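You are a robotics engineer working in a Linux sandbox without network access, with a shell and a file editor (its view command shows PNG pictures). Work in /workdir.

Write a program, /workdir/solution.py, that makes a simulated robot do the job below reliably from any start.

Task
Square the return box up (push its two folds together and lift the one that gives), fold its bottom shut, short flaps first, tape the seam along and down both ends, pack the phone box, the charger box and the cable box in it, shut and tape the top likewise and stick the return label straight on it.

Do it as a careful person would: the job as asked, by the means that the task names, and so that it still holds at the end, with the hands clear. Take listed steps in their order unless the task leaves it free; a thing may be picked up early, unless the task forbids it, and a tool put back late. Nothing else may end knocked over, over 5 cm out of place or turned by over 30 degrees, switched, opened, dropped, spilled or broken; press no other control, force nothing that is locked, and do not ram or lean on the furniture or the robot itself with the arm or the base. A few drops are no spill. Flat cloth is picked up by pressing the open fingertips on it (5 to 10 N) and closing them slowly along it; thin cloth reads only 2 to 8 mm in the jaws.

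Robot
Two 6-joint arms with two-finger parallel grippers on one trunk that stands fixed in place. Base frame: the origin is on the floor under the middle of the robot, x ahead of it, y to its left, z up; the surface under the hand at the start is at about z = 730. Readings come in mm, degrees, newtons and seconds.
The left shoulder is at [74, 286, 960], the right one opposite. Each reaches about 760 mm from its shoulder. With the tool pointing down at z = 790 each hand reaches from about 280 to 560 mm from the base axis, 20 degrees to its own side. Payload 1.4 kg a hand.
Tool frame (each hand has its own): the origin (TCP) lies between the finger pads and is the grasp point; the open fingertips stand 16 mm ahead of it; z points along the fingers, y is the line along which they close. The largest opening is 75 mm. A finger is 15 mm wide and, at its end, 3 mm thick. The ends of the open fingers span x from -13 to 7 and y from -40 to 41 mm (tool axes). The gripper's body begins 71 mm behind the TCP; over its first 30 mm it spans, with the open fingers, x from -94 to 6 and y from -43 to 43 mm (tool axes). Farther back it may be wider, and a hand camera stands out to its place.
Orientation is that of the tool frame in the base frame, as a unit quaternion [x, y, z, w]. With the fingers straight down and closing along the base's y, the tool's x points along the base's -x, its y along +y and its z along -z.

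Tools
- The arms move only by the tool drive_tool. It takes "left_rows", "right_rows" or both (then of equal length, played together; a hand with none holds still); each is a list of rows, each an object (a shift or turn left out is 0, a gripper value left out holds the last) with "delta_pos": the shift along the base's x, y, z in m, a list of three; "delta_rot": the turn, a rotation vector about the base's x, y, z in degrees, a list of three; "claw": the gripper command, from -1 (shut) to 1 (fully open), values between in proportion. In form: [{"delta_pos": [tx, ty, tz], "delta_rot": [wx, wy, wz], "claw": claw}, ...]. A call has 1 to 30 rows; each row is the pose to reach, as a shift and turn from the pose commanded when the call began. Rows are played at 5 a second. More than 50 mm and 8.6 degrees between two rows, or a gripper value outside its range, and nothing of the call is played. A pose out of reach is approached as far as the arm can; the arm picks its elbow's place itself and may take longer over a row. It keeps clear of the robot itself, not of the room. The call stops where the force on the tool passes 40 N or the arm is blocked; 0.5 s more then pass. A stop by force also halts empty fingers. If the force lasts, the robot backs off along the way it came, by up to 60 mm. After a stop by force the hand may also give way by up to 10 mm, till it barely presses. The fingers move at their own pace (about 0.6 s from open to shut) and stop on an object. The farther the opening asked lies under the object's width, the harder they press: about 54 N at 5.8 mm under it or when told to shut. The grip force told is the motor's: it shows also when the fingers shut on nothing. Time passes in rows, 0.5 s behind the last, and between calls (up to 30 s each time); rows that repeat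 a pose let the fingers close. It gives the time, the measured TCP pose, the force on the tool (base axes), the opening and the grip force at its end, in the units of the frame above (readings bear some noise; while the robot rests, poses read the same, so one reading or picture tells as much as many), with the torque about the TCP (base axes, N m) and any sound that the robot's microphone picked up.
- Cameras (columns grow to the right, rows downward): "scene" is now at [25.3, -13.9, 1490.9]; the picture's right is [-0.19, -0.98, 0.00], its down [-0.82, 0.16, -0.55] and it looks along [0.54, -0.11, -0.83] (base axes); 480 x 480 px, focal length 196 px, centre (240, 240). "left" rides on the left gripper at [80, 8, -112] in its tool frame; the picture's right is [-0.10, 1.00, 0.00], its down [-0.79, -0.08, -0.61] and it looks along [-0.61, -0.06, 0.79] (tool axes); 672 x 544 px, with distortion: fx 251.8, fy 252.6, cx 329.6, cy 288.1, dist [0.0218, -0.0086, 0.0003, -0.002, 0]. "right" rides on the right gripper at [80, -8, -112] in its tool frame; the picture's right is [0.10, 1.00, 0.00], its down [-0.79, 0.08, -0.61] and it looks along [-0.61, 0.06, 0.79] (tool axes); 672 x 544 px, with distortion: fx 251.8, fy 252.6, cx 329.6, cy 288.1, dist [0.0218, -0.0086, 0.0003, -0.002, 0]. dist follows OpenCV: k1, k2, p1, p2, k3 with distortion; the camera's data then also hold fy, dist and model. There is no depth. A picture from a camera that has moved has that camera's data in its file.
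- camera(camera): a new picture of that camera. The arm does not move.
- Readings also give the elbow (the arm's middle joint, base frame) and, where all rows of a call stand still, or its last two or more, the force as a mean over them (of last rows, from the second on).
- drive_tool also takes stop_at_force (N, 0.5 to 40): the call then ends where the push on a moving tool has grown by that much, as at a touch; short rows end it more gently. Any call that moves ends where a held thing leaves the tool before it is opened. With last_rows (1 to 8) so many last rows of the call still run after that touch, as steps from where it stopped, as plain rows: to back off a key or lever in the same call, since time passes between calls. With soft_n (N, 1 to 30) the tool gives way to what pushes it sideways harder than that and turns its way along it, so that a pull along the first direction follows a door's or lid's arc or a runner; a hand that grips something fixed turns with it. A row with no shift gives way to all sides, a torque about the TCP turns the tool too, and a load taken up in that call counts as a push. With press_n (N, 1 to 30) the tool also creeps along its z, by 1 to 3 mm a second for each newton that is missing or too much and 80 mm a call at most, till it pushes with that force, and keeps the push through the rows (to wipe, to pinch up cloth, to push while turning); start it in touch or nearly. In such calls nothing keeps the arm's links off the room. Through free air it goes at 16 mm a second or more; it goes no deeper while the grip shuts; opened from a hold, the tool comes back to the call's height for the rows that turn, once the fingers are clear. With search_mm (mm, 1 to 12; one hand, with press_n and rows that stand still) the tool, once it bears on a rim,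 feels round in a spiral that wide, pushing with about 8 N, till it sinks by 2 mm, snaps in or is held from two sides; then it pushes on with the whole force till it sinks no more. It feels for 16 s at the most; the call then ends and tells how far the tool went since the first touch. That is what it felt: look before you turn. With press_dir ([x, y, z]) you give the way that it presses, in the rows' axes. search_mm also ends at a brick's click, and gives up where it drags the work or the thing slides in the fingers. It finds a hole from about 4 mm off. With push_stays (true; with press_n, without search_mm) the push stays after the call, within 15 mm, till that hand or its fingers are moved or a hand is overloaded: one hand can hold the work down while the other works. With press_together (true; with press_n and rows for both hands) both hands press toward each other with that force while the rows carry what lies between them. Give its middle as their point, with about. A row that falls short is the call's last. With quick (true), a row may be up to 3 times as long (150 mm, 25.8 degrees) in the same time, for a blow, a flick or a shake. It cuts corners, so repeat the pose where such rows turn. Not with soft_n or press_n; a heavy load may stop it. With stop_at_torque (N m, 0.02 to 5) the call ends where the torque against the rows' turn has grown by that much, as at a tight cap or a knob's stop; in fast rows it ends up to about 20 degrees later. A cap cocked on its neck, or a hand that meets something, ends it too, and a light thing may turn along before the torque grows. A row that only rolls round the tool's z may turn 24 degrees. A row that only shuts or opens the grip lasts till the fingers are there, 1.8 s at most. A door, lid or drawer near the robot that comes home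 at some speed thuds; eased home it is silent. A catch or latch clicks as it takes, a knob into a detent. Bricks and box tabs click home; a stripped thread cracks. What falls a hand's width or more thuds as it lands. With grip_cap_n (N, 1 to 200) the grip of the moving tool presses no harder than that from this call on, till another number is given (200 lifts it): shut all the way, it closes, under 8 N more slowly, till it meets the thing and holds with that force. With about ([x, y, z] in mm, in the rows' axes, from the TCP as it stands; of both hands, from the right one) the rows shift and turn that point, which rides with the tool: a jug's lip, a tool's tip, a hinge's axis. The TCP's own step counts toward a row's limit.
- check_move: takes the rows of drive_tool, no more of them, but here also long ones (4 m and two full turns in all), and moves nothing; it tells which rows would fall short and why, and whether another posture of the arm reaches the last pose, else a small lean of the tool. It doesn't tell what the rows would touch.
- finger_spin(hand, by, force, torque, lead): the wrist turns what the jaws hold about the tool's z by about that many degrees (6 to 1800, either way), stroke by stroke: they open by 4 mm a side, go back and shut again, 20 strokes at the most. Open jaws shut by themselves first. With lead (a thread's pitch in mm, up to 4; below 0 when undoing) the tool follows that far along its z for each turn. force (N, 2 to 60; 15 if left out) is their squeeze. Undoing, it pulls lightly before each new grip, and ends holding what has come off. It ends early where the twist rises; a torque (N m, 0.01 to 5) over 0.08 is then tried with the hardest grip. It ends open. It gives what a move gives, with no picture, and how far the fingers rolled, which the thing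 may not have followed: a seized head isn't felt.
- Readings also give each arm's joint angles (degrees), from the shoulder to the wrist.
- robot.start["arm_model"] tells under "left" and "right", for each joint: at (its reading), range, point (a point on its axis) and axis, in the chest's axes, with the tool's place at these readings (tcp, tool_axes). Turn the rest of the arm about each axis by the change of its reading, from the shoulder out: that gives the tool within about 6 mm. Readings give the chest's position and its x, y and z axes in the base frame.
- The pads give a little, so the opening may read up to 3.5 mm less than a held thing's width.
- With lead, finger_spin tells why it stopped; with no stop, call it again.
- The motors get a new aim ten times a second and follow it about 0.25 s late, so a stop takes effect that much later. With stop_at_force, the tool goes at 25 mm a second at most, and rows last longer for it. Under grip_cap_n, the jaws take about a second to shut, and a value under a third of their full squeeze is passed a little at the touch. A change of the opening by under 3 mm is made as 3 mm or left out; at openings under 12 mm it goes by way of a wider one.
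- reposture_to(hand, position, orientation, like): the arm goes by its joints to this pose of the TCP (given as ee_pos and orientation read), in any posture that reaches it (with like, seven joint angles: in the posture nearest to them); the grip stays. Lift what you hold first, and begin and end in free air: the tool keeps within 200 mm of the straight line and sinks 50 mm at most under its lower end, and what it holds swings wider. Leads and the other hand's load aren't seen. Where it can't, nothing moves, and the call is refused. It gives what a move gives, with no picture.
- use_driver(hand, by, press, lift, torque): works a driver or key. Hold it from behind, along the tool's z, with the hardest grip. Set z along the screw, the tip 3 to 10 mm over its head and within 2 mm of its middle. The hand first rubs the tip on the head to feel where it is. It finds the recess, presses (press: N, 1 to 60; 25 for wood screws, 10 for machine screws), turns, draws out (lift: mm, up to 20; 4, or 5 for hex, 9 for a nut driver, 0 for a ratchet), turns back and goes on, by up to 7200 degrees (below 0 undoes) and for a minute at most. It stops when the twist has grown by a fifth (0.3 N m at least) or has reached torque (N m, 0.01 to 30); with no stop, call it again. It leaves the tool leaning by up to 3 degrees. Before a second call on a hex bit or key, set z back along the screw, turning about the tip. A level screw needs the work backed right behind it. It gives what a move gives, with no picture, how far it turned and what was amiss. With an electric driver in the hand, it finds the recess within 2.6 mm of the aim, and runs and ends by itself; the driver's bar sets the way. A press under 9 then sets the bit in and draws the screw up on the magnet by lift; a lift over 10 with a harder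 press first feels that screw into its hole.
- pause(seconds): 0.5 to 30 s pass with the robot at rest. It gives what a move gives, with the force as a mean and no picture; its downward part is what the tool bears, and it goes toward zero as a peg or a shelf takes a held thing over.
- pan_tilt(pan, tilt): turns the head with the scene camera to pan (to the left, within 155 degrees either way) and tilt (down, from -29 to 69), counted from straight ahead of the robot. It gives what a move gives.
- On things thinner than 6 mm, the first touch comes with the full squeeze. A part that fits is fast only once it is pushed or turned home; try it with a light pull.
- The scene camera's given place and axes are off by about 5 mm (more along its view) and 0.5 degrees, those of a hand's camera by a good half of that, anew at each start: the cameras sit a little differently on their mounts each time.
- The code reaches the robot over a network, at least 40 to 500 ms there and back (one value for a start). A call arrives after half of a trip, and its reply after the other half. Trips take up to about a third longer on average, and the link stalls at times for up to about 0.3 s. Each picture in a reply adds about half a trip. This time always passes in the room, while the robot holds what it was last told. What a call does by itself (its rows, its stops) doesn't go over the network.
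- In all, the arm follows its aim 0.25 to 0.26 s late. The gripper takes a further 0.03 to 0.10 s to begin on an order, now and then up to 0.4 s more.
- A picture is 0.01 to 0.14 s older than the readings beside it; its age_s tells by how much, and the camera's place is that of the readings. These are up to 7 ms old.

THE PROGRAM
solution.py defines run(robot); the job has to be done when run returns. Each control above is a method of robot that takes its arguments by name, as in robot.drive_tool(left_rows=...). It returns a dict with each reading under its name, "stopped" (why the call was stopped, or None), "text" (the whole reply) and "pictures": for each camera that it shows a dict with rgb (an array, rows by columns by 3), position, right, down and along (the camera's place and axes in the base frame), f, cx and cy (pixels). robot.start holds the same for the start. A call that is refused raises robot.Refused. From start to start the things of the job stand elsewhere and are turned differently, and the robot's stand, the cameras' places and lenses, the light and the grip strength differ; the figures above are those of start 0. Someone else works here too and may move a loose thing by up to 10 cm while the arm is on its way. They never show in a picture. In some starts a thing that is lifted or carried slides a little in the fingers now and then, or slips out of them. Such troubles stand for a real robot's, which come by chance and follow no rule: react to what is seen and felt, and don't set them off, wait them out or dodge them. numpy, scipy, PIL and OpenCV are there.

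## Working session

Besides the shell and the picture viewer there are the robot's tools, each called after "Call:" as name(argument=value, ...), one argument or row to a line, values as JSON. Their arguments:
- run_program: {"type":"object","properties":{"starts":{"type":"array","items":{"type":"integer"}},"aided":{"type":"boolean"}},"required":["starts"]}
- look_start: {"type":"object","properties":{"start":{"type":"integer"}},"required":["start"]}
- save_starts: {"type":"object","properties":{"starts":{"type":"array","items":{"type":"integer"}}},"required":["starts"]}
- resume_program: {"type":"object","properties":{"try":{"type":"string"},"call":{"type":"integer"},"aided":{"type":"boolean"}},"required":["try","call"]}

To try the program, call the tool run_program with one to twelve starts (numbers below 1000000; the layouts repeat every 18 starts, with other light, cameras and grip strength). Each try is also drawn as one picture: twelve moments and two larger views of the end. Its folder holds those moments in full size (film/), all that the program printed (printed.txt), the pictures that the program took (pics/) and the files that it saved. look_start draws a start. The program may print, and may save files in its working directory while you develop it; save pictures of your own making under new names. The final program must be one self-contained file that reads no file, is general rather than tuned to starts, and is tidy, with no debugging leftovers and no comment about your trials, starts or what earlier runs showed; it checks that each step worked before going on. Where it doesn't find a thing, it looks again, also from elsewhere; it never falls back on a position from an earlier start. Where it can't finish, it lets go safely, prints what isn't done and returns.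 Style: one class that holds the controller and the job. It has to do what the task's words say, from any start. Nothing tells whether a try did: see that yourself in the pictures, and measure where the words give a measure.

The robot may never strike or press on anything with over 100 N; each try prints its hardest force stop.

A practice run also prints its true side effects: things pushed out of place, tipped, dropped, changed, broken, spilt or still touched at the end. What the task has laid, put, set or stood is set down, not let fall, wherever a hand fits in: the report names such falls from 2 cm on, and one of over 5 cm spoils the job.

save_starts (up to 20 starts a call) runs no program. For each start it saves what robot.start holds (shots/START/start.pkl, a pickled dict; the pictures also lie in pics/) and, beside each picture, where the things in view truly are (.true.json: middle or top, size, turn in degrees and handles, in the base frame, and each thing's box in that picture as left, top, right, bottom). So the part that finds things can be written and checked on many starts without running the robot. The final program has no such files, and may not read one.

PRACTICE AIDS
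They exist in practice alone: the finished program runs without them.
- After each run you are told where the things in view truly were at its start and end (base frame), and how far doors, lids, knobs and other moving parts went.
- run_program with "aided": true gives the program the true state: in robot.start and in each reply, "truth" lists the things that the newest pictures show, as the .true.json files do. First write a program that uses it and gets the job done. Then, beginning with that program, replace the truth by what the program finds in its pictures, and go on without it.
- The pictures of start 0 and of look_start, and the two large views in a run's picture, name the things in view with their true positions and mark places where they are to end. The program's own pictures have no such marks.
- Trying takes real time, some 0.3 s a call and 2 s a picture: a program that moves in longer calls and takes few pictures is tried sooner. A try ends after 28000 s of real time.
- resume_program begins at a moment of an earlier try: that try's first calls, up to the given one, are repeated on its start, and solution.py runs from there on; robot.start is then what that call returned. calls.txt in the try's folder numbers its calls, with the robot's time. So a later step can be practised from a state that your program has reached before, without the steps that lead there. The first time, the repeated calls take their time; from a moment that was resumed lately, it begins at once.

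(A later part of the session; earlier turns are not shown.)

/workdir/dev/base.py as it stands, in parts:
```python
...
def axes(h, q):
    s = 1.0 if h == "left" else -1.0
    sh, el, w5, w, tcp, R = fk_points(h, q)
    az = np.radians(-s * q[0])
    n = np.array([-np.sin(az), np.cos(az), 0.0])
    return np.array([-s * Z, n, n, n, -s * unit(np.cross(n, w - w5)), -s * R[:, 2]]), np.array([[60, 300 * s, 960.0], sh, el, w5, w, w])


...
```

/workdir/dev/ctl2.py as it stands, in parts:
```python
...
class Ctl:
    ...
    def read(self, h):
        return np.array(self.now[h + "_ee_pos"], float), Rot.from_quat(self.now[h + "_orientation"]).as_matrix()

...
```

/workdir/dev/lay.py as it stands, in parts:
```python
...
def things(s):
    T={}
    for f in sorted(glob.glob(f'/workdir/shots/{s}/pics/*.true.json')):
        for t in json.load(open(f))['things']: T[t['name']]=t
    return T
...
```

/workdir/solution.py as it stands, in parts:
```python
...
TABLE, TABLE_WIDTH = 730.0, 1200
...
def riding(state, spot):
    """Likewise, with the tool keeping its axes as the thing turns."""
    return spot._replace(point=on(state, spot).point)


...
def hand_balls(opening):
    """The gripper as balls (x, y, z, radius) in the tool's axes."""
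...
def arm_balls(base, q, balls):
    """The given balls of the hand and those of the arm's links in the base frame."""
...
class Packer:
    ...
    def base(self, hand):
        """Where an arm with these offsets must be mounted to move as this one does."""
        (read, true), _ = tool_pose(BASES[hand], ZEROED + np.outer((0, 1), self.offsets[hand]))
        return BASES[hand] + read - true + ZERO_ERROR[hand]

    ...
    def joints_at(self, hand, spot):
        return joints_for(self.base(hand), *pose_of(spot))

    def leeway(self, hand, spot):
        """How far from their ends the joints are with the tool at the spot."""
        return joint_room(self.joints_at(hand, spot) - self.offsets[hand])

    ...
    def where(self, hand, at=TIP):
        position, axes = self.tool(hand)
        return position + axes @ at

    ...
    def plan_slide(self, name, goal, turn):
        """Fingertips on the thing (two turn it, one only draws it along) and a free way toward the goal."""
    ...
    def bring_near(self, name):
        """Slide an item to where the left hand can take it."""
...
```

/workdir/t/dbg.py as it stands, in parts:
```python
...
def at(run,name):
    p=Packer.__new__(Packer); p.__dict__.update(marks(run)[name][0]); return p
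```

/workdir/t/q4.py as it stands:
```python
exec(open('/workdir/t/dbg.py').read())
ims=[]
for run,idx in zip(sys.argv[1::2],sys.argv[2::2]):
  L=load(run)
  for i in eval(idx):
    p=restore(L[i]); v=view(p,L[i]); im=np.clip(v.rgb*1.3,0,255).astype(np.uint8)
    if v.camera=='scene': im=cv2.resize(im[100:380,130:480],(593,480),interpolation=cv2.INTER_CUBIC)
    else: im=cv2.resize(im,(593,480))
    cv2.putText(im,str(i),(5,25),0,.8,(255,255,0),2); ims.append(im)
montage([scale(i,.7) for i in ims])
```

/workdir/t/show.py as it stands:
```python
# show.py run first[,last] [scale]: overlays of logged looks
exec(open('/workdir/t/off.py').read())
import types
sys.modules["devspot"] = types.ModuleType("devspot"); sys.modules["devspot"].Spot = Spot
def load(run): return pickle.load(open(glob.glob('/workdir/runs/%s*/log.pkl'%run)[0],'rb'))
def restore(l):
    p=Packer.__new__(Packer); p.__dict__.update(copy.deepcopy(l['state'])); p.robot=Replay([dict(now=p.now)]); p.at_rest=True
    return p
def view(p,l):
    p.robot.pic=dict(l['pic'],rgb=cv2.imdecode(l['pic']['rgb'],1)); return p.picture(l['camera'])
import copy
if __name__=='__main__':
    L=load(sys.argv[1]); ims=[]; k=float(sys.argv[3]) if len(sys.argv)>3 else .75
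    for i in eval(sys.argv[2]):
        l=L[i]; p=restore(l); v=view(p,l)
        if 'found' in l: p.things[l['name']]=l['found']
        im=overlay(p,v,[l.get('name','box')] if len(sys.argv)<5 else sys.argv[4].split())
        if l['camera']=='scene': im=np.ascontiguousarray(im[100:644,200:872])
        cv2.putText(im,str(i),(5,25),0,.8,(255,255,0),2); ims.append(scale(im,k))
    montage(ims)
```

```bash
cd /workdir && sed -n 1135,1191p solution.py; python3 t/q4.py 127_start1054/. '(19,20,21,22,23,24,29,30,31)'; cat t/dbg.py
```

```text
        plans = [({"left": across, "right": -across}, goal, 17)] * turn
        plans += [({hand: TCP}, np.r_[goal[:2], start[2]], count) for count in (17, 9) for hand in HANDS[::1 if goal[1] > 0 else -1]]

        def room(way):
            return min(20, self.room_round(name, [np.r_[step, state[3:]] for step in way]))

        def fingers(hand, point, way, tilts):
            out = heading(bearing(way[len(way) // 2, :2] + turned(way[len(way) // 2, 2] * Z)[:2] @ point - BASES[hand][:2]))
            touches = (Spot(point + top * Z, turned(aside * out) @ frame(sin(lean) * out - cos(lean) * Z, -out) @ turned(roll * Z), opening=0)
                       for lean, aside, roll in tilts)
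            return next((touch for touch in touches if self.can_reach(hand, [above(riding(step, touch), rise) for step in way[::4] for rise in (0, 60)], blocks)), None)

        upright = [(lean, 0, 0) for lean in (8, 0, -10, 15, 22)]
        tilted = sorted(itertools.product((0, 15, 30, 40, 50, 56, 64, 72), (0, -20, 20, -40, 40), (0, -45, 45, -90, 90)), key=lambda tilt: np.abs(tilt) @ [1, 1, 0.2])
        for tilts, (points, end, count) in itertools.product((upright, tilted), plans):
            way = max(((np.linspace(start, end, 17) + np.outer(sin(np.linspace(0, 180, 17)), [*bulge, 0]))[:count]
                       for bulge in sorted(itertools.product(range(-90, 91, 30), repeat=2), key=np.linalg.norm)), key=lambda way: room(way[2:]))
            touches = {hand: fingers(hand, point, way, tilts) for hand, point in points.items()}
            if all(touches.values()) and room(way[2:]) > min(15, room([start])):
                arms = [[arm_balls(self.base(hand), self.joints_at(hand, riding(step, touch)), hand_balls(0)) for hand, touch in touches.items()] for step in way[::4]]
                if len(touches) == 1 or min(apart(*pair) for pair in arms) > self.elbow_room + 12:
                    return touches, way
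        raise RuntimeError(f"no hand can slide the {name}")

    # ------------------------------------------------------------ making room
    def packing_grasp(self, name, place=None):
        """The left hand's grasp with which an item fits into the box, if the hand can take it so where it lies, or with ease at a place."""
        pitch, off = PACKING[name][:2]
        grasps = [item_grasp(name, flip, pitch, 0, off) for flip in (0, 180)]
        open_box = block((*FILLING[:2], TABLE + 80), (226, 176, 160), turned(FILLING[2] * Z))
        more, margin = ([], 3) if place is None else ([open_box], 5)
        return next((grasp for grasp in grasps if not self.lie[name] and self.can_take("left", name, grasp, place, more, margin)), None)

    def lies_aside(self, name, place=None):
        """Whether an item is out of the way and can be packed from where it lies, or from a place."""
        return balls_of(self.parts(name, True, place))[:, 1].min() > ASIDE - 10 * (place is None) and self.packing_grasp(name, place)

    def plan_aside(self, name):
        """A grasp of the left hand and a place for the item beside the work, or None."""
        options = sorted(itertools.product((0, 180), range(-55, 56, 5), (0, -8, 8, -16, 16), (0, -12, 12, -24, 24)),
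                         key=lambda option: np.abs(option) @ [0, 1, 5, 0.7])
        _, width, height = ITEMS[name]
        grasps = (item_grasp(name, *option) for option in options)
        grasps = (grasp for grasp in grasps if grasp.point[2] + abs(grasp.axes[2, 1]) * width / 2 < height - 11)
        places = sorted(itertools.product(range(330, 561, 15), range(ASIDE + 25, 420, 15), range(0, 360, 30)),
                        key=lambda place: np.hypot(place[0] - 330, 2 * (place[1] - ASIDE)))
        places = [np.array(place) for place in places if gap(np.array([[*place[:2], TABLE, 0]]), [self.table]) < 1]
        for grasp in itertools.islice((grasp for grasp in grasps if self.can_take("left", name, grasp)), 0, 200, 20):
            for place in places:
                if self.can_take("left", name, grasp, place) and self.room_round(name, [place]) > 32 and self.lies_aside(name, place):
                    return grasp, place

    def set_aside(self, name):
        """Put an item where it is out of the way and can be packed from; tell whether the left hand could."""
        plan = self.plan_aside(name)

        def choose():
exec(open('/workdir/t/show.py').read().split("if __name__")[0])
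def marks(run): return pickle.load(open(glob.glob('/workdir/runs/%s*/marks.pkl'%run.replace('/.',''))[0] if '/.' not in run else '/workdir/runs/%s/marks.pkl'%run,'rb'))
def at(run,name):
    p=Packer.__new__(Packer); p.__dict__.update(marks(run)[name][0]); return pTraceback (most recent call last):
  File "/workdir/t/q4.py", line 4, in <module>
    L=load(run)
  File "<string>", line 5, in load
IndexError: list index out of range
```

View /workdir/tmp/a.png

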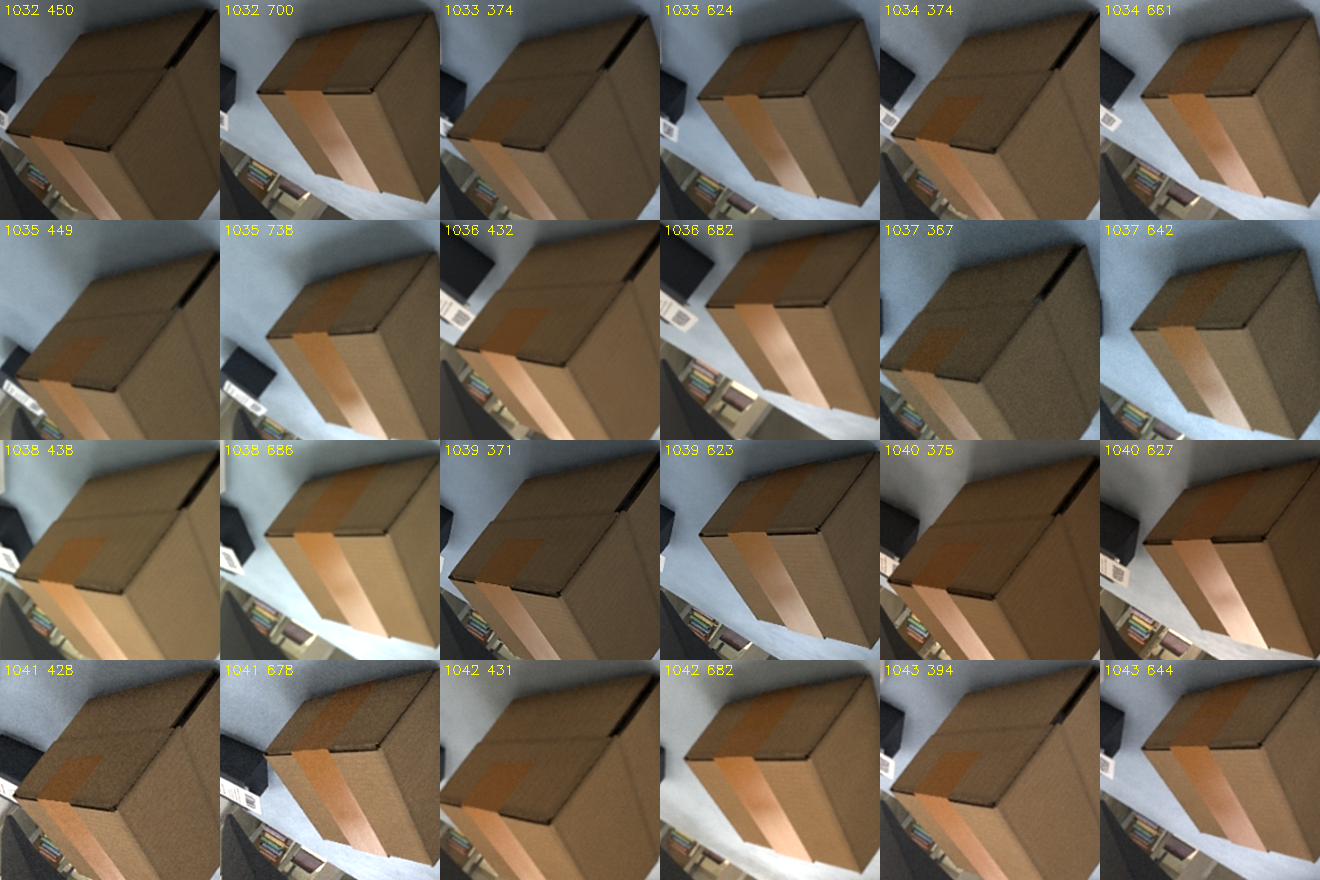

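```bash
cd /workdir && sed -n 1,8p t/show.py; python3 t/q4.py 127_start1054 '(19,20,21,22,23,24,29,30,31)'
```

```text
# show.py run first[,last] [scale]: overlays of logged looks
exec(open('/workdir/t/off.py').read())
import types
sys.modules["devspot"] = types.ModuleType("devspot"); sys.modules["devspot"].Spot = Spot
def load(run): return pickle.load(open(glob.glob('/workdir/runs/%s*/log.pkl'%run)[0],'rb'))
def restore(l):
    p=Packer.__new__(Packer); p.__dict__.update(copy.deepcopy(l['state'])); p.robot=Replay([dict(now=p.now)]); p.at_rest=True
    return p
```

View /workdir/tmp/a.png

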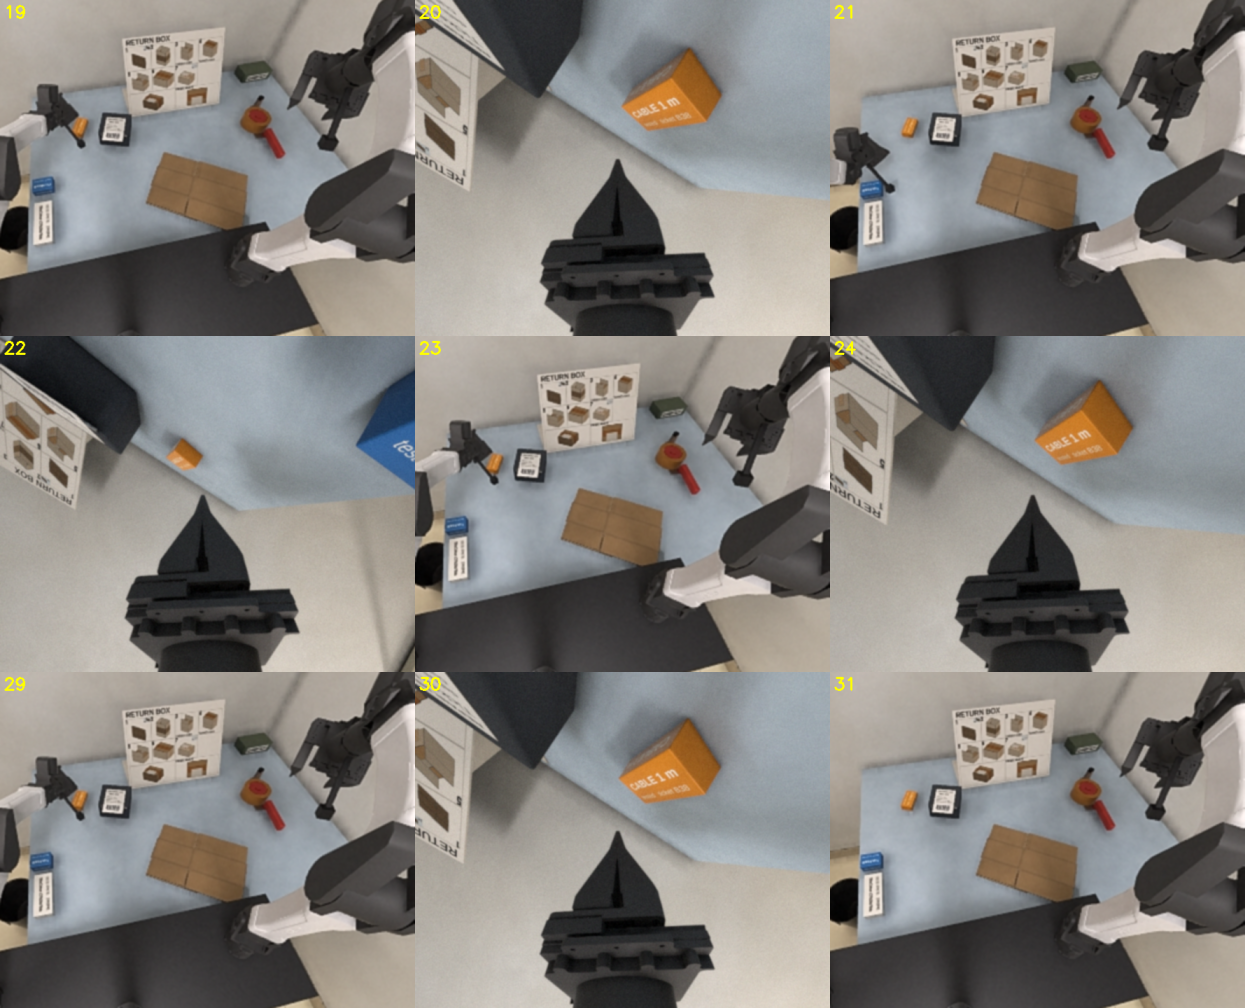

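```bash
cd /workdir && sed -n '/def can_reach/,/^    def travel/p' solution.py | head -60; sed -n '/^def hand_balls/,/^def arm_balls/p' solution.py; sed -n '/def miss/,/^    def /p' solution.py; cat > t/q12.py <<'EOF'
exec(open('/workdir/t/dbg.py').read())
p=at('127_start1054/.','square_up1')
class Stop(Exception): pass
def stroke(name,goal,turn=False):
    touches,way=p.plan_slide(name,goal,turn)
    print('state',p.things[name],'goal',goal,way[0],way[-1])
    for h,t in touches.items():
        print(h,'z',t.axes[:,2].round(2),'x',t.axes[:,0].round(2))
        for step in way[::4]:
            s=riding(step,t); q=p.joints_at(h,s); b=arm_balls(p.base(h),q,hand_balls(0))
            low=b[:,2]-b[:,3]-TABLE; far=np.linalg.norm(b[:,:3]-s.point,axis=1)>40
            i=np.argmin(np.where(far,low,999))
            print(q.round(),'leeway %.1f'%p.leeway(h,s),'lowest',low[i].round(),b[i].round())
    raise Stop
p.stroke=stroke
try: p.bring_near('cable')
except Stop: pass
EOF
python3 t/q12.py
```

```text
    def can_reach(self, hand, spots, blocks, margin=5):
        """Whether the arm can hold each of the spots, clear of its joints' ends and of the blocks."""
        base = self.base(hand)
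        q = np.array([joints_for(base, *pose_of(spot)) for spot in spots])
        return (joint_room(q - self.offsets[hand]).min() > margin
                and gap(arm_balls(base, q, hand_balls(spots[0].opening)), blocks + self.fixtures).min() > margin - 1)

    # ------------------------------------------------------------ where things are
    def box_pose(self, state):
        """Middle and axes of the box; a lying one has its z toward the robot."""
        x, y, yaw, skew = state[:4]
        u, w = heading(yaw), heading(yaw + 90)
        if self.stance == "lying":
            return np.array([x, y, TABLE + 4 + 70 * sin(skew)]), np.column_stack([u, Z, -w])
        return np.array([x, y, TABLE + (48 if self.bottom_shut else 116)]), np.column_stack([u, w, Z])

    def parts(self, name, whole=False, state=None):
        """The thing as blocks. Its state is x, y and yaw; the box adds its skew and the angles of its four upper flaps."""
        state = self.things[name] if state is None else state
        if name == "box":
            return placed(box_parts(state[3], state[4:], 90 * self.bottom_shut), *self.box_pose(state))
        for hand, held in self.held.items():
            if held and held.name == name:
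                return placed(placed(shape(name, whole), *self.in_hand(hand, state)), *self.tool(hand))
        return placed(shape(name, whole, self.lie[name]), np.array([*state[:2], TABLE]), turned(state[2] * Z))

    def colour(self, name):
        if name == "phone" and self.lie[name] == PACKED:
            return COLOURS["sticker"]
        return COLOURS["roll" if name == "gun" and self.lie[name] else name]

    def in_hand(self, hand, state=None):
        """Origin and axes of the held thing in those of the tool. Its state is how it has shifted and turned in the fingers."""
        held = self.held[hand]
        state = self.things[held.name] if state is None else state
        turn = turned(state[3:])
        return turn @ held.origin + state[:3], turn @ held.axes

    def picture(self, camera):
        """A new view, with the arms blanked out of it."""
        if not self.at_rest:
            self.now, self.at_rest = self.robot.pause(seconds=0.6), True
        shot = self.robot.camera(camera=camera)["pictures"][camera]
        left, _, right = np.linalg.svd(np.column_stack([shot["right"], shot["down"], shot["along"]]))
        rgb = cv2.GaussianBlur(np.asarray(shot["rgb"], np.float32), (0, 0), 0.7)
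        view = SimpleNamespace(camera=camera, position=np.array(shot["position"], float), axes=left @ right, nudge=np.zeros(6), rgb=rgb,
                               focal=np.array([shot["f"], shot.get("fy", shot["f"])]), centre=np.array([shot["cx"], shot["cy"]]),
                               dist=shot.get("dist", np.zeros(5)))
        if camera in HANDS:
            position, axes = tool_pose(BASES[camera], self.read_joints(camera))
            view.position, view.axes = (view.position - position) @ axes, axes.T @ view.axes
            view.joints = self.joints(camera) - self.offsets[camera]
        red, green, blue = np.log(rgb + 3).transpose(2, 0, 1)
        view.tones = np.dstack([red - green, blue - green, green])
        eye, hidden = self.eye(view), np.zeros(green.shape, np.uint8)
        for hand in HANDS:
            balls = arm_balls(self.base(hand), self.joints(hand), hand_balls(self.width(hand)))
            depths = (balls[:, :3] - eye[0]) @ eye[1][:, 2]
            for pixel, depth, radius in zip(project(view, eye, balls[:, :3]), depths, balls[:, 3] + (8 if hand == camera else 16)):
                if depth > radius + 15:
def hand_balls(opening):
    """The gripper as balls (x, y, z, radius) in the tool's axes."""
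    balls = []
    for z in (16, 7, -2, -11, -20, -30, -40, -48, -56, -68):
        back, thick = (np.interp(-z, -FINGER[:, 0], FINGER[:, i]) for i in (1, 2))
        for x in np.linspace(back, 6, 2 + int((6 - back) / 24)):
            balls += [(x, s * (opening / 2 + t), z, 0) for s in (1, -1) for t in (0, thick)]
    return np.vstack([balls, GRIPPER])


def arm_balls(base, q, balls):
    def miss(self, hand):
        """From the aim to where that point of the tool has got to."""
        return self.where(hand, self.aim[hand].at) - self.aim[hand].point

    # ------------------------------------------------------------ motion
    def rebase(self):
state [719.26  57.67 -21.68] goal [559.26 137.67 -21.68] [719.26  57.67 -21.68] [559.26 137.67 -21.68]
left z [ 0.78 -0.27 -0.56] x [-0.61 -0.54 -0.59]
[17. 82. 41.  1. 88. 44.] leeway 21.4 lowest 28.0 [561.  47. 779.  21.]
[ 16.  69.  69. -13.  88.  43.] leeway 49.3 lowest 28.0 [521.  67. 779.  21.]
[ 16.  60.  87. -23.  87.  43.] leeway 58.2 lowest 28.0 [481.  87. 779.  21.]
[ 14.  54. 102. -32.  86.  42.] leeway 59.5 lowest 28.0 [441. 107. 779.  21.]
[ 13.  48. 115. -39.  85.  42.] leeway 51.8 lowest 28.0 [401. 127. 779.  21.]
```

```bash
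cd /workdir && for r in 124_start1018 125_start1028; do echo $r; grep -n "cable\|slid\|!" runs/$r/full.txt | head -14 | cut -c1-150; done; grep -n "^Spot\|^TIP\|^TCP\|^GRIPPER\|^FINGER\|^ITEMS" -A1 solution.py | cut -c1-220; sed -n '/    def go(self/,/    def play/p' solution.py; sed -n '/    def can_take/,/    def take/p' solution.py; sed -n '/^def item_grasp/,/^def /p' solution.py;  sed -n '/    def yielding/,/^    def /p' solution.py
```

```text
124_start1018
7:82 look#19 cable  721 58 -22 | err ? ? ? | exp -6 -1 0 | 0.99 70
8:88    slid [10.3 -3.7  0. ] l[2 -11 -17] w0.0 r[-7 -2 -8] w74.9
9:89    slid [ 9.9 -1.6  0. ] l[6 -20 -18] w0.0 r[-7 -2 -8] w74.9
10:90    slid [ 5.3 -0.7  0. ] l[8 -25 -18] w0.0 r[-7 -2 -8] w74.9
11:93 look#21 cable  708 60 -17 | err ? ? ? | exp -152 57 -5 | 0.38 65
12:97 look#23 cable  715 57 -22 | err ? ? ? | exp -7 3 5 | 1.00 56
13:108 look#24 cable  554 217 271 | err ? ? ? | exp 1 8 -1 | 1.00 58
15:118    slid [-0.7 -1.  -0. ] l[2 0 -3] w68.0 r[-1 0 2] w0.0
16:118    slid [-0.7 -1.  -0. ] l[2 0 -3] w68.0 r[-1 0 2] w0.0
17:118    slid [-0.7 -1.  -0. ] l[2 0 -3] w68.0 r[-1 0 2] w0.0
20:130    slid [-1.4  2.3 -0. ] l[1 -1 -3] w68.0 r[2 2 2] w0.0
21:130    slid [-1.4  2.3 -0. ] l[1 -1 -3] w68.0 r[2 2 2] w0.0
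22:130    slid [-1.4  2.3 -0. ] l[1 -1 -3] w68.0 r[2 2 2] w0.0
25:145    slid [ 0.3  0.1 -0. ] [ 1.   0.6 -0. ] l[0 0 2] w0.0 r[1 -1 2] w0.0
125_start1028
6:75    slid [-0.7 -0.2 -0. ] l[0 1 -2] w72.0 r[-1 0 2] w0.0
7:75    slid [-0.7 -0.2 -0. ] l[0 1 -2] w72.0 r[-1 0 2] w0.0
8:75    slid [-0.7 -0.2 -0. ] l[0 1 -2] w72.0 r[-1 0 2] w0.0
11:90    slid [ 3.7 -1.8 -0. ] [-0.  -1.9 -0. ] l[1 -4 3] w0.0 r[-2 -1 2] w0.0
12:91    slid [ 3.  -1.9 -0. ] [-0.1 -1.6 -0. ] l[1 -8 3] w0.0 r[-3 -2 2] w0.0
13:92    slid [ 3.8 -1.5 -0. ] [-0.1 -1.6 -0. ] l[2 -12 3] w0.0 r[-4 -3 2] w0.0
54:245   ! 245 drive_tool [('stopped', 'stopped in row 5 (right hand): the held thing left the tool; the commanded pose is now the measured one')]
118:409 @ cable0 t755 17:56:41
119:410 look#88 cable  545 252 -77 | err ? ? ? | exp -1 -4 1 | 1.00 58
120:417    seat cable [-2.4  0.2  0.6 -0.1 -0.2  0.1] 0.59 0.33 l[1 1 -4] w45.0 r[-1 1 -1] w25.9
125:430    inbox cable 1.00 37 l[-1 -1 -4] w54.0 r[-1 1 -1] w25.9
38:TCP = np.zeros(3)
39:TIP = np.array([-3.0, 0, 16])
40:FINGER = np.array([(16, -13, 3), (-11, -23, 10), (-30, -42, 19), (-48, -68, 30), (-56, -90, 32), (-71, -94, 32)], float)
41:GRIPPER = np.array([(x, y, z, 0) for x in np.linspace(-94, 6, 6) for y in np.linspace(-43, 43, 5) for z in (-71, -87)]
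42-                   + [(-44, 0, z, 32) for z in (-100, -125, -150, -175)]
--
45:Spot = namedtuple("Spot", "point axes at opening push", defaults=(TIP, None, TCP))
46:Spot.__doc__ = "The tool, turned to axes, has its point `at` on `point` and exerts the force `push` there."
47-
--
239:ITEMS = {"phone": np.array([138, 58, 30.0]), "charger": np.array([70, 50, 34.0]), "cable": np.array([85, 46, 26.0])}
240-LABEL_HEIGHT = 805.0
    def go(self, step=30.0, turn=6.0, rows=1, **paths):
        """Lead one hand or both in straight lines through a spot or a list of them."""
        paths = {hand: path if isinstance(path, list) else [path] for hand, path in paths.items()}
        commands = {hand: [] for hand in paths}
        last = {hand: (self.aim[hand], self.give[hand], self.opening[hand]) for hand in paths}
        for index in range(max(map(len, paths.values()))):
            goals = {hand: path[min(index, len(path) - 1)] for hand, path in paths.items()}
            strides = np.linalg.norm([stride(last[hand][0], spot) for hand, spot in goals.items()], axis=-1)
            count = max(rows, int(np.ceil((strides / [step, turn]).max())))
            for hand, spot in goals.items():
                start, give0, opening0 = last[hand]
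                way = [self.joints_at(hand, between) for between in line(start, spot, count)]
                if np.isnan(way).any() or self.leeway(hand, spot) < -1:
                    raise RuntimeError(f"the {hand} hand cannot reach its aim")
                give, opening = self.give_at(hand, spot), opening0 if spot.opening is None else spot.opening
                for t, q in zip(np.arange(1, count + 1) / count, way):
                    commands[hand].append((*tool_pose(BASES[hand], q - give0 - t * (give - give0)), opening0 + t * (opening - opening0)))
                last[hand] = spot, give, opening
        self.play(commands)
        for hand in paths:
            self.aim[hand], self.give[hand], self.opening[hand] = last[hand]

    def play(self, commands, **options):
    def can_take(self, hand, name, grasp, state=None, more=(), margin=5):
        spot = on(self.things[name] if state is None else state, grasp)
        return self.can_reach(hand, [spot, above(spot, HOVER)], [*self.obstacles(but=[name]), *more], margin)

    def room_round(self, name, states):
        """The least gap between a thing, at any of these states, and the others."""
        return gap(np.array([balls_of(self.parts(name, True, state)) for state in states]), self.obstacles(but=[name])).min()

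    def weight(self, name):
        return GRIPS[name][2] if name in GRIPS else 1.2 + sum(self.weight(item) for item in ITEMS if item not in self.things)

    def slide(self, name, goal, slack):
        """Slide a thing to within the slack (mm, degrees) of a goal (x, y, yaw)."""
        for _ in range(8):
            if near(self.things[name], goal, slack):
                return
            self.stroke(name, goal, turn=slack[1] < 180)
        raise RuntimeError(f"the {name} does not slide to its place")

    def stroke(self, name, goal, turn=False):
        """Slide a thing toward a goal under pressing fingertips. Where it has stayed behind before, they press harder."""
        def tips(state, rise=0, push=TCP):
            return {hand: moved(riding(state, touch), rise * Z, push=push) for hand, touch in touches.items()}

        touches, way = self.plan_slide(name, goal, turn)
        press, drag = 2.5 + 1.7 * self.weight(name) + 2.5 * min(self.lagged[name], 3), 1 + self.weight(name)
        self.park(*(hand for hand in HANDS if hand not in touches))
        for hand, spot in tips(way[0], 60).items():
            self.travel(hand, spot)
        if self.look(name, ["scene", *touches]) > 15:
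            return
        way += np.linspace(1, 0, len(way))[:, None] * (self.things[name][:3] - way[0])
        self.go(step=20, **tips(way[0], 4))
        self.go(rows=4, **tips(way[0], 0, -press * Z))
        paths = {hand: [tips(state)[hand] for state in way] for hand in touches}
        self.go(step=14, **{hand: [b._replace(push=drag * unit(b.point - a.point) - press * Z) for a, b in zip(path, path[1:])]
                            for hand, path in paths.items()})
        for _ in range(3):
            short = {hand: (path[-1].point - self.where(hand)) * [1, 1, 0] for hand, path in paths.items()}
            self.note("slid", *short.values())
            if np.abs([*short.values()]).max() > 3:
                self.go(rows=3, **{hand: moved(self.aim[hand], short[hand]) for hand in touches})
        self.things[name][:3] = way[-1]
        self.go(rows=3, **tips(way[-1], 2))
        self.go(**tips(way[-1], 60))
        self.look(name, ["scene", *touches])
        self.lagged[name] = (self.lagged[name] + 1) * (np.linalg.norm(self.things[name][:2] - way[-1, :2]) > 0.3 * np.linalg.norm(way[0, :2] - way[-1, :2]) + 8)

    def plan_slide(self, name, goal, turn):
        """Fingertips on the thing (two turn it, one only draws it along) and a free way toward the goal."""
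        state, blocks = self.things[name], self.obstacles(but=[name])
        start, goal = state[:3], np.array([*goal[:2], state[2] + np.clip(wrap(goal[2] - state[2]), -50, 50)])
        top, across = balls_of(self.parts(name, whole=True))[:, 2].max() - TABLE + 2 * (name == "box"), 95 * heading(90 - (start[2] + goal[2]) / 2)
        top = 108 if name == "gun" and self.lie[name] > 1 else top
        plans = [({"left": across, "right": -across}, goal, 17)] * turn
        plans += [({hand: TCP}, np.r_[goal[:2], start[2]], count) for count in (17, 9) for hand in HANDS[::1 if goal[1] > 0 else -1]]

        def room(way):
            return min(20, self.room_round(name, [np.r_[step, state[3:]] for step in way]))

        def fingers(hand, point, way, tilts):
            out = heading(bearing(way[len(way) // 2, :2] + turned(way[len(way) // 2, 2] * Z)[:2] @ point - BASES[hand][:2]))
            touches = (Spot(point + top * Z, turned(aside * out) @ frame(sin(lean) * out - cos(lean) * Z, -out) @ turned(roll * Z), opening=0)
                       for lean, aside, roll in tilts)
            return next((touch for touch in touches if self.can_reach(hand, [above(riding(step, touch), rise) for step in way[::4] for rise in (0, 60)], blocks)), None)

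        upright = [(lean, 0, 0) for lean in (8, 0, -10, 15, 22)]
        tilted = sorted(itertools.product((0, 15, 30, 40, 50, 56, 64, 72), (0, -20, 20, -40, 40), (0, -45, 45, -90, 90)), key=lambda tilt: np.abs(tilt) @ [1, 1, 0.2])
        for tilts, (points, end, count) in itertools.product((upright, tilted), plans):
            way = max(((np.linspace(start, end, 17) + np.outer(sin(np.linspace(0, 180, 17)), [*bulge, 0]))[:count]
                       for bulge in sorted(itertools.product(range(-90, 91, 30), repeat=2), key=np.linalg.norm)), key=lambda way: room(way[2:]))
            touches = {hand: fingers(hand, point, way, tilts) for hand, point in points.items()}
            if all(touches.values()) and room(way[2:]) > min(15, room([start])):
                arms = [[arm_balls(self.base(hand), self.joints_at(hand, riding(step, touch)), hand_balls(0)) for hand, touch in touches.items()] for step in way[::4]]
                if len(touches) == 1 or min(apart(*pair) for pair in arms) > self.elbow_room + 12:
                    return touches, way
        raise RuntimeError(f"no hand can slide the {name}")

    # ------------------------------------------------------------ making room
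    def packing_grasp(self, name, place=None):
        """The left hand's grasp with which an item fits into the box, if the hand can take it so where it lies, or with ease at a place."""
        pitch, off = PACKING[name][:2]
        grasps = [item_grasp(name, flip, pitch, 0, off) for flip in (0, 180)]
        open_box = block((*FILLING[:2], TABLE + 80), (226, 176, 160), turned(FILLING[2] * Z))
        more, margin = ([], 3) if place is None else ([open_box], 5)
        return next((grasp for grasp in grasps if not self.lie[name] and self.can_take("left", name, grasp, place, more, margin)), None)

    def lies_aside(self, name, place=None):
        """Whether an item is out of the way and can be packed from where it lies, or from a place."""
        return balls_of(self.parts(name, True, place))[:, 1].min() > ASIDE - 10 * (place is None) and self.packing_grasp(name, place)

    def plan_aside(self, name):
        """A grasp of the left hand and a place for the item beside the work, or None."""
        options = sorted(itertools.product((0, 180), range(-55, 56, 5), (0, -8, 8, -16, 16), (0, -12, 12, -24, 24)),
                         key=lambda option: np.abs(option) @ [0, 1, 5, 0.7])
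        _, width, height = ITEMS[name]
        grasps = (item_grasp(name, *option) for option in options)
        grasps = (grasp for grasp in grasps if grasp.point[2] + abs(grasp.axes[2, 1]) * width / 2 < height - 11)
        places = sorted(itertools.product(range(330, 561, 15), range(ASIDE + 25, 420, 15), range(0, 360, 30)),
                        key=lambda place: np.hypot(place[0] - 330, 2 * (place[1] - ASIDE)))
        places = [np.array(place) for place in places if gap(np.array([[*place[:2], TABLE, 0]]), [self.table]) < 1]
        for grasp in itertools.islice((grasp for grasp in grasps if self.can_take("left", name, grasp)), 0, 200, 20):
            for place in places:
                if self.can_take("left", name, grasp, place) and self.room_round(name, [place]) > 32 and self.lies_aside(name, place):
                    return grasp, place

    def set_aside(self, name):
        """Put an item where it is out of the way and can be packed from; tell whether the left hand could."""
        plan = self.plan_aside(name)

        def choose():
            nonlocal plan
            if not self.can_take("left", name, plan[0]):
                plan = self.plan_aside(name)
            if not plan:
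                raise RuntimeError(f"the {name} is out of reach")
            return "left", plan[0]

        if plan:
            self.take(name, choose)
            self.carry("left", plan[1], 50)
            self.look(name, ["left"])
        return bool(plan)

    def bring_near(self, name):
        """Slide an item to where the left hand can take it."""
        state = self.things[name]
        shifts = sorted(itertools.product(range(-160, 161, 20), range(-160, 161, 20), [0]), key=np.linalg.norm)
        grasps = [item_grasp(name, flip, pitch, 0, 0) for flip in (0, 180) for pitch in (-15, 0, 15)]
        for goal in state + shifts:
            if self.room_round(name, [goal]) > 25 and any(self.can_take("left", name, grasp, goal) for grasp in grasps):
                self.stroke(name, goal)
                return self.park("right")
        raise RuntimeError(f"there is no room to bring the {name} to")

    def topple(self, name):
        """Draw the top of an item that stands on a side or an end to where there is room, so that it comes to lie flat."""
        def room(goal):
            return min(40, self.room_round(name, [goal])) - 2 * max(0, gap(np.array([[*goal[:2], TABLE, 15]]), [self.table]) + 15)

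        state = self.things[name]
        self.stroke(name, max((state + 50 * heading(state[2] + side) for side in (-90, 90)), key=room))

    def clear_table(self):
        """Put the items that are still to be packed aside."""
        for _ in range(12):
            strays = sorted((name for name in ITEMS if name in self.things and not self.lies_aside(name)), key=lambda name: -self.lie[name])
            if not strays:
                return
            if self.lie[strays[0]]:
                self.topple(strays[0])
            elif not any(self.set_aside(name) for name in strays):
                self.bring_near(strays[0])
        raise RuntimeError("the items are still in the way")

    def plan_gun(self, goal):
        """A grasp of the right hand and the place, at the goal or on the way to it, to which it can carry the tape gun; or None."""
        state = self.things["gun"]
        options = sorted(itertools.product(range(-60, -130, -12), range(-15, -46, -5), (0, -6, 6, -12, 12)), key=lambda option: np.abs(option) @ [1, 0.4, 2])
        grasps = [gun_grasp(-48, 0, pitch, 0) for pitch in (12, 0, 24)] + [gun_grasp(along, 180, pitch, lean) for along, pitch, lean in options]
        grasps = [grasp for grasp in grasps if self.can_take("right", "gun", grasp)]
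        ends = [state + part * np.r_[goal[:2] - state[:2], wrap(goal[2] - state[2])] for part in (1, 0.85, 0.7, 0.5)]
        return next(((grasp, end) for end in ends for grasp in grasps if self.can_take("right", "gun", grasp, end)), None)

    def turn_gun_over(self):
        """Hang the overturned tape gun from its handle's end, which turns between the pads, and lay it down the other way."""
        def choose():
            nonlocal flip, up
            for top, pitch, width, flip in itertools.product((-40, -20, -55, 20), (0, -15, -30), (0, 150, 300, -150), (0, 180)):
< truncated lines 232-792 >
...lded, "fold the bottom shut", self.crease),
                 (bottom and not self.sealed, "tape the bottom", self.seal),
                 (bottom, "turn the box over", self.lay_down),
                 (bottom or lying, "stand the box upright", self.stand_up),
                 *((name in self.things, f"pack the {name} box", functools.partial(self.pack, name)) for name in ITEMS),
                 (bottom or not folded, "fold the top shut", self.crease),
                 (bottom or not self.sealed, "tape the top", self.seal),
                 ("label" in self.things, "take the label", self.peel_label),
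                 ("sticker" not in self.things, "lay the label on the box", self.lay_label),
                 (not self.labelled, "press the label on straight", self.press_label),
                 (not self.gun_is_back(), "put the tape gun back", self.put_gun_back)]
        return [(what, step) for due, what, step in steps if due]

    def attempt(self, *steps):
        """Do the steps; give what went wrong, if anything did."""
        try:
            for step in steps:
                step()
        except (RuntimeError, ValueError, self.robot.Refused) as trouble:
            return trouble

    def work(self):
        """Do the job. Where a step goes wrong, get clear, look everything over and go on from what is seen."""
        tries = Counter()
        while self.undone() and tries[self.undone()[0][0]] < TRIES:
            what, step = self.undone()[0]
            tries[what] += 1
            self.latitude = 0.5 if tries[what] in (3, 5) else 1
            trouble = self.attempt(step)
            if trouble:
                print(f"Could not {what} at try {tries[what]}: {trouble}.")
                self.attempt(self.recover, self.review)
        if not self.gun_is_back() and self.attempt(self.put_gun_back):
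            self.attempt(self.recover)
        for hand in HANDS:
            self.attempt(functools.partial(self.park, hand))
        if self.undone():
            print(f"Not done: {'; '.join(what for what, _ in self.undone())}.")
        else:
            print("The box is folded, packed, taped and labelled.")

    def recover(self):
        """Take the hands off the work, and put what they carry back where it came from."""
        self.rebase()
        for hand in HANDS:
            with contextlib.suppress(RuntimeError):
                has_label = hand == "left" and self.swivel is not None
                if not self.held[hand] and not has_label and self.opening[hand] < self.width(hand) + 1:
                    self.grip(hand, min(OPEN, self.width(hand) + 22))
                rest = self.aim[hand]
                retreats = [above(rest, rise, back) for rise, back in ((50, 0),) * bool(self.held[hand]) + ((25, 55), (0, 55), (40, 0), (0, 25))]
                self.go(step=15, **{hand: next((spot for spot in retreats if self.leeway(hand, spot) > 4), rest)})
        for hand in HANDS:
            with contextlib.suppress(RuntimeError):
                if self.held[hand]:
                    self.carry(hand, self.held[hand].source, 30)

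    def review(self):
        """Look the table over for whatever may have moved."""
        if not self.surveyed:
            return
        self.park()
        view, lost = self.picture("scene"), {}
        for name in (*ITEMS, "gun"):
            if name in self.things and name not in self.carried():
                lost[name] = self.things[name].copy()
                if self.measure(name, [view], 10, 8) > FITS:
                    del lost[name]
                else:
                    del self.things[name]
        for name, state in lost.items():
            fits = [(0.4, self.lie[name], state)]
            for self.lie[name] in LIES[name]:
                self.things[name] = state.copy()
                reach = 40 if self.discover(name, view) and name in ITEMS else 130
                for self.things[name] in self.things[name] + np.outer((0, 180), Z):
                    fits.append((self.measure(name, [view], reach, 90) - 0.04 * bool(self.lie[name]), self.lie[name], self.things[name]))
            self.note("review", name, *["%.2f %d %s;" % (fit[0], fit[1], ints(fit[2])) for fit in fits])
            _, self.lie[name], self.things[name] = max(fits, key=lambda fit: fit[0])
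        self.review_box()
        for name in ITEMS:
            if name in self.things and name not in self.carried() and self.in_box(self.things[name]):
                del self.things[name]

    def in_box(self, state):
        inside = np.abs((state[:3] - self.things["box"][:3]) @ turned(self.things["box"][2] * Z))[:2] < (95, 70)
        return self.bottom_shut and self.stance == "standing" and inside.all()

    def review_box(self):
        """Find out how the box stands and how far it is folded."""
        self.watch()
        views, known, shut = [self.picture(camera) for camera in CAMERAS], self.things["box"], self.bottom_shut
        forms = [(self.stance, shut, known[3:])]
        if self.sealed:
            forms += [("lying", True, (90, 0, 0, 0, 0))] * (not shut)
        else:
            forms += [("lying", shut, (skew, 0, 0, 0, 0)) for skew in ((90,) if shut else (2, 25, 55, 85))]
            forms += [("standing", shut, (90 if shut or any(flaps) else 82, *flaps)) for flaps in FOLDS]
        fits = []
        for self.stance, self.bottom_shut, form in forms:
            self.things["box"] = np.r_[known[:3], form]
            fits.append((self.measure("box", views, 150, 60) + 0.03 * (not fits), self.stance, self.bottom_shut, self.things["box"]))
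        self.note("review", *["%.2f %s %s;" % (fit[0], fit[1][0], ints(fit[3][3:])) for fit in sorted(fits, key=lambda fit: -fit[0])[:2]])
        _, self.stance, self.bottom_shut, self.things["box"] = max([(FITS, forms[0][0], shut, known), *fits], key=lambda fit: fit[0])
        self.sealed &= self.stance == "standing"


import pickle, copy, time, traceback, glob, warnings
warnings.filterwarnings("ignore", "Mean of empty")
import sys, types, os
T0 = os.popen('date +%T').read().strip()
sys.modules["devspot"] = types.ModuleType("devspot"); sys.modules["devspot"].Spot = Spot; Spot.__module__ = "devspot"
np.set_printoptions(suppress=True, linewidth=220, precision=1)
PEEK, STOP = (), None
NAMES = dict(phone='phone box', charger='charger box', cable='cable box', label='return label', gun='red tape gun', sticker='return label', leaflet='box leaflet')


class Counting:
    def __init__(s, robot):
        s.r, s.n, s.T, s.start, s.Refused = robot, 0, {}, robot.start, robot.Refused
    def __getattr__(s, name):
        def call(**k):
            r = getattr(s.r, name)(**k)
            s.n += 1
            s.last = r
            odd = [(k, v) for k, v in r.items() if "out of reach" in k or k == "stopped" and v]
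            if odd: say("  ! %d %s %s" % (s.n, name, str(odd)[:200]), True, s.n)
            for t in r.get("truth") or []:
                s.T[t["name"].replace("return box ", "")] = dict(t, n=s.n)
            return r
        return call


FULL = []


def say(line, always=False, n=0):
    FULL.append("%d %s" % (n, line))
    if LOUD or always: print(line)


def ints(v):
    return " ".join("%d" % round(x) if np.isfinite(x) else "?" for x in np.ravel(v))


class Dev(Packer):
    gauge, troubles_ = None, 0
    def __init__(self, robot):
        super().__init__(Counting(robot))
        self.marks_, self.log_ = {}, []
    def state_(self):
        return {k: v for k, v in self.__dict__.items() if k not in ("robot", "marks_", "log_", "troubles_")}
    def mark(self, name):
        self.now = {k: v for k, v in self.now.items() if k not in ("pictures", "truth")}
        FULL.append("%d @ %s t%.0f %s" % (self.robot.n, name, self.now["time"], os.popen("date +%T").read().strip()))
        self.marks_[name] = copy.deepcopy((self.state_(), self.robot.n, self.robot.T))
        print("@", name, self.robot.n, end="\n" if LOUD else " ")
    def resume(self, run, name):
        state, self.robot.n, self.robot.T = pickle.load(open(glob.glob("/workdir/runs/%s/marks.pkl" % run)[0], "rb"))[name]
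        self.__dict__.update(state); self.at_rest = False
    def note(self, *what):
        line = " ".join(map(str, ["  ", *what, *["%s[%s] w%.1f" % (h[0], ints(self.miss(h) @ turned(self.things["box"][2] * Z)), self.width(h)) for h in HANDS]]))
        say(line, what[0] == "review", self.robot.n)
        if what[0] in PEEK:
            for c in CAMERAS: self.picture(c)
            print("peek#%d" % (len(self.log_) - 3), "truth", ints(self.truth("box", self.robot.n - 4)), "mine", ints(self.things["box"]))
    def picture(self, camera):
        view = super().picture(camera)
        self.now = {k: v for k, v in self.now.items() if k not in ("pictures", "truth")}
        self.log_.append(dict(camera=camera, pic=self.robot.last["pictures"][camera], n=self.robot.n, state=copy.deepcopy(self.state_())))
        return view
    def to_mine(self, p):
        p = np.array(p, float)
        return p if self.gauge is None else turned(self.gauge[2] * Z) @ p + [*self.gauge[:2], 0]
    def truth(self, name, since=0):
        T = {k: t for k, t in self.robot.T.items() if t["n"] > since}
        g = 0 if self.gauge is None else self.gauge[2]
        if name != "box":
            t = T.get(NAMES[name])
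            return np.r_[self.to_mine(t["centre"])[:2], t["yaw"] + g] if t else np.full(3, np.nan)
        H = {k: (self.to_mine(t["pivot"]), t["now"]) for k, t in T.items() if "flap" in k and "pivot" in t}
        end = "top" if self.bottom_shut else "bottom"
        P = lambda s: np.mean([H[k][0] for k in ("%s top flap" % s, "%s bottom flap" % s) if k in H] or [np.full(3, np.nan)], 0)
        F = lambda s: H.get("%s %s flap" % (s, end), (0, np.nan))[1]
        if self.stance == "standing":
            E = lambda s: H.get("%s %s flap" % (s, end), (P(s),))[0]
            sides = sorted(("left", "right"), key=lambda s: -E(s)[1]) + sorted(("front", "back"), key=lambda s: E(s) @ heading(self.things["box"][2] + 90))
            u, w = E(sides[1]) - E(sides[0]), E(sides[3]) - E(sides[2])
            return np.r_[np.nanmean([E(sides[0]) + u / 2, E(sides[2]) + w / 2], 0)[:2], bearing(u), wrap(bearing(w) - bearing(u)), [F(s) for s in sides]]
        if self.things["box"][3] < 10 and "return box" in T:
            t = T["return box"]
            return np.r_[self.to_mine(t["centre"] + 70 * heading(t["yaw"]))[:2], t["yaw"] + g]
        u, w = P("right") - P("left"), P("back") - P("front")
        return np.r_[(P("left") + u / 2)[:2], bearing(u), np.degrees(np.arctan2(w[2], w @ unit(u))), [F(s) for s in ("left", "right", "front", "back")]]
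    def calibrate(self, views):
        tally = super().calibrate(views)
        names = [n for n in ("phone", "charger", "cable", "label", "gun") if n in self.things and np.isfinite(self.truth(n)[0])]
        if names:
            A, B = np.array([self.truth(n)[:2] for n in names]), np.array([self.things[n][:2] for n in names])
            ok = np.linalg.norm(A - B, axis=1) < 30
            a, b = (A[ok] - A[ok].mean(0)) @ [1, 1j], (B[ok] - B[ok].mean(0)) @ [1, 1j]
            turn = np.degrees(np.angle((b * a.conj()).sum()))
            self.gauge = np.r_[B[ok].mean(0) - turned(turn * Z)[:2, :2] @ A[ok].mean(0), turn]
            print("gauge", self.gauge, "share %.2f" % np.divide(*sum(tally.values()).sum(0)))
        return tally
    def look(self, name, *a, **k):
        n, first, err, before = self.robot.n, len(self.log_), None, self.things[name].copy()
        try:
            return super().look(name, *a, **k)
        except RuntimeError as e:
            err = e
            raise
        finally:
            t, s = self.truth(name, n), self.things[name]
            for l in self.log_[first:]:
                l.update(name=name, truth=t, found=s.copy(), first=first, T=copy.deepcopy({k: v for k, v in self.robot.T.items() if v["n"] > n}))
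            if name in self.carried():
                t = self.robot.T.get(NAMES[name]); c = self.parts(name, True)
                h = next(h for h in HANDS if self.held[h] and self.held[h].name == name)
                o, a = self.in_hand(h); pos, ax = self.tool(h)
                mid = pos + ax @ (o + a @ (Z * (29 if name == "gun" else ITEMS[name][2] / 2)))
                say(" ".join(map(str, ["inhand#%d" % first, name, "FAIL" if err else "", s, "true-mine uwz", ints((self.to_mine(t["centre"]) - mid) @ turned(self.things["box"][2] * Z)) if t else "?", "| %.2f %d" % self.share])), err, n)
                t = s = before = np.zeros(3)
            d = s[:len(t)] - t
            d[2] = wrap(d[2], 360 if name == "gun" else 90 if name == "sticker" else 180)
            if name in self.carried(): pass
            else:
                say(" ".join(["look#%d" % first, name, "FAIL" if err else "", ints(s), "| err", ints(d), "| exp", ints((before - s)[:3]), "| %.2f %d" % self.share]), err or np.nanmax(np.r_[0, np.abs(d[:3])]) > 7 or np.abs(before - s)[:2].max() > 25, n)
    def attempt(self, *steps):
        name = getattr(steps[0], "__name__", None) or steps[0].args[0]
        if name not in ("recover", "left", "right"):
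            key = name + str(sum(k.rstrip("0123456789") == name for k in self.marks_))
            self.mark(key)
            if key == STOP: raise KeyboardInterrupt
        trouble = super().attempt(*steps)
        if trouble:
            print("TROUBLE", self.robot.n, repr(trouble), [f.name + ":%d" % f.lineno for f in traceback.extract_tb(trouble.__traceback__)][1:][-4:])
            self.troubles_ += 1
            if self.troubles_ > RETRY: raise KeyboardInterrupt
        return trouble


def run(robot):
    p = Dev(robot)
    if RESUME: p.resume(*RESUME)
    try:
        script(p)
    except (Exception, KeyboardInterrupt) as e:
        print("ERR", p.robot.n, repr(e), [(f.name, f.lineno) for f in traceback.extract_tb(e.__traceback__)][1:][-5:])
    finally:
        pickle.dump(p.marks_, open("marks.pkl", "wb"))
        open("full.txt", "w").write("\n".join(FULL))
        for l in p.log_: l["pic"] = dict(l["pic"], rgb=cv2.imencode(".png", np.asarray(l["pic"]["rgb"], np.uint8))[1])
        pickle.dump(p.log_, open("log.pkl", "wb"))
        print("end", p.robot.n, "t%.0f" % p.now["time"], "cpu %.0f" % time.process_time(), "pics", len(p.log_), T0, os.popen("date +%T").read().strip())


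RESUME, LOUD, RETRY, PEEK, STOP = None, False, 8, (), None
def script(p):
    p.work()
def item_grasp(name, flip, pitch, lean, off):
    """A grasp from above across an item, in its own axes."""
    _, width, height = ITEMS[name]
    x, opening = heading(flip), min(OPEN, width + 22)
    tip = max(height - 19, 6 + opening / 2 * sin(abs(lean)) + 10 * sin(abs(pitch)))
    return Spot((off + 16 * sin(pitch)) * x + tip * Z, turned(lean * x) @ frame(-Z, x) @ turned(pitch * Y), 16 * Z, opening)


def gun_grasp(along, flip, pitch, lean):
```

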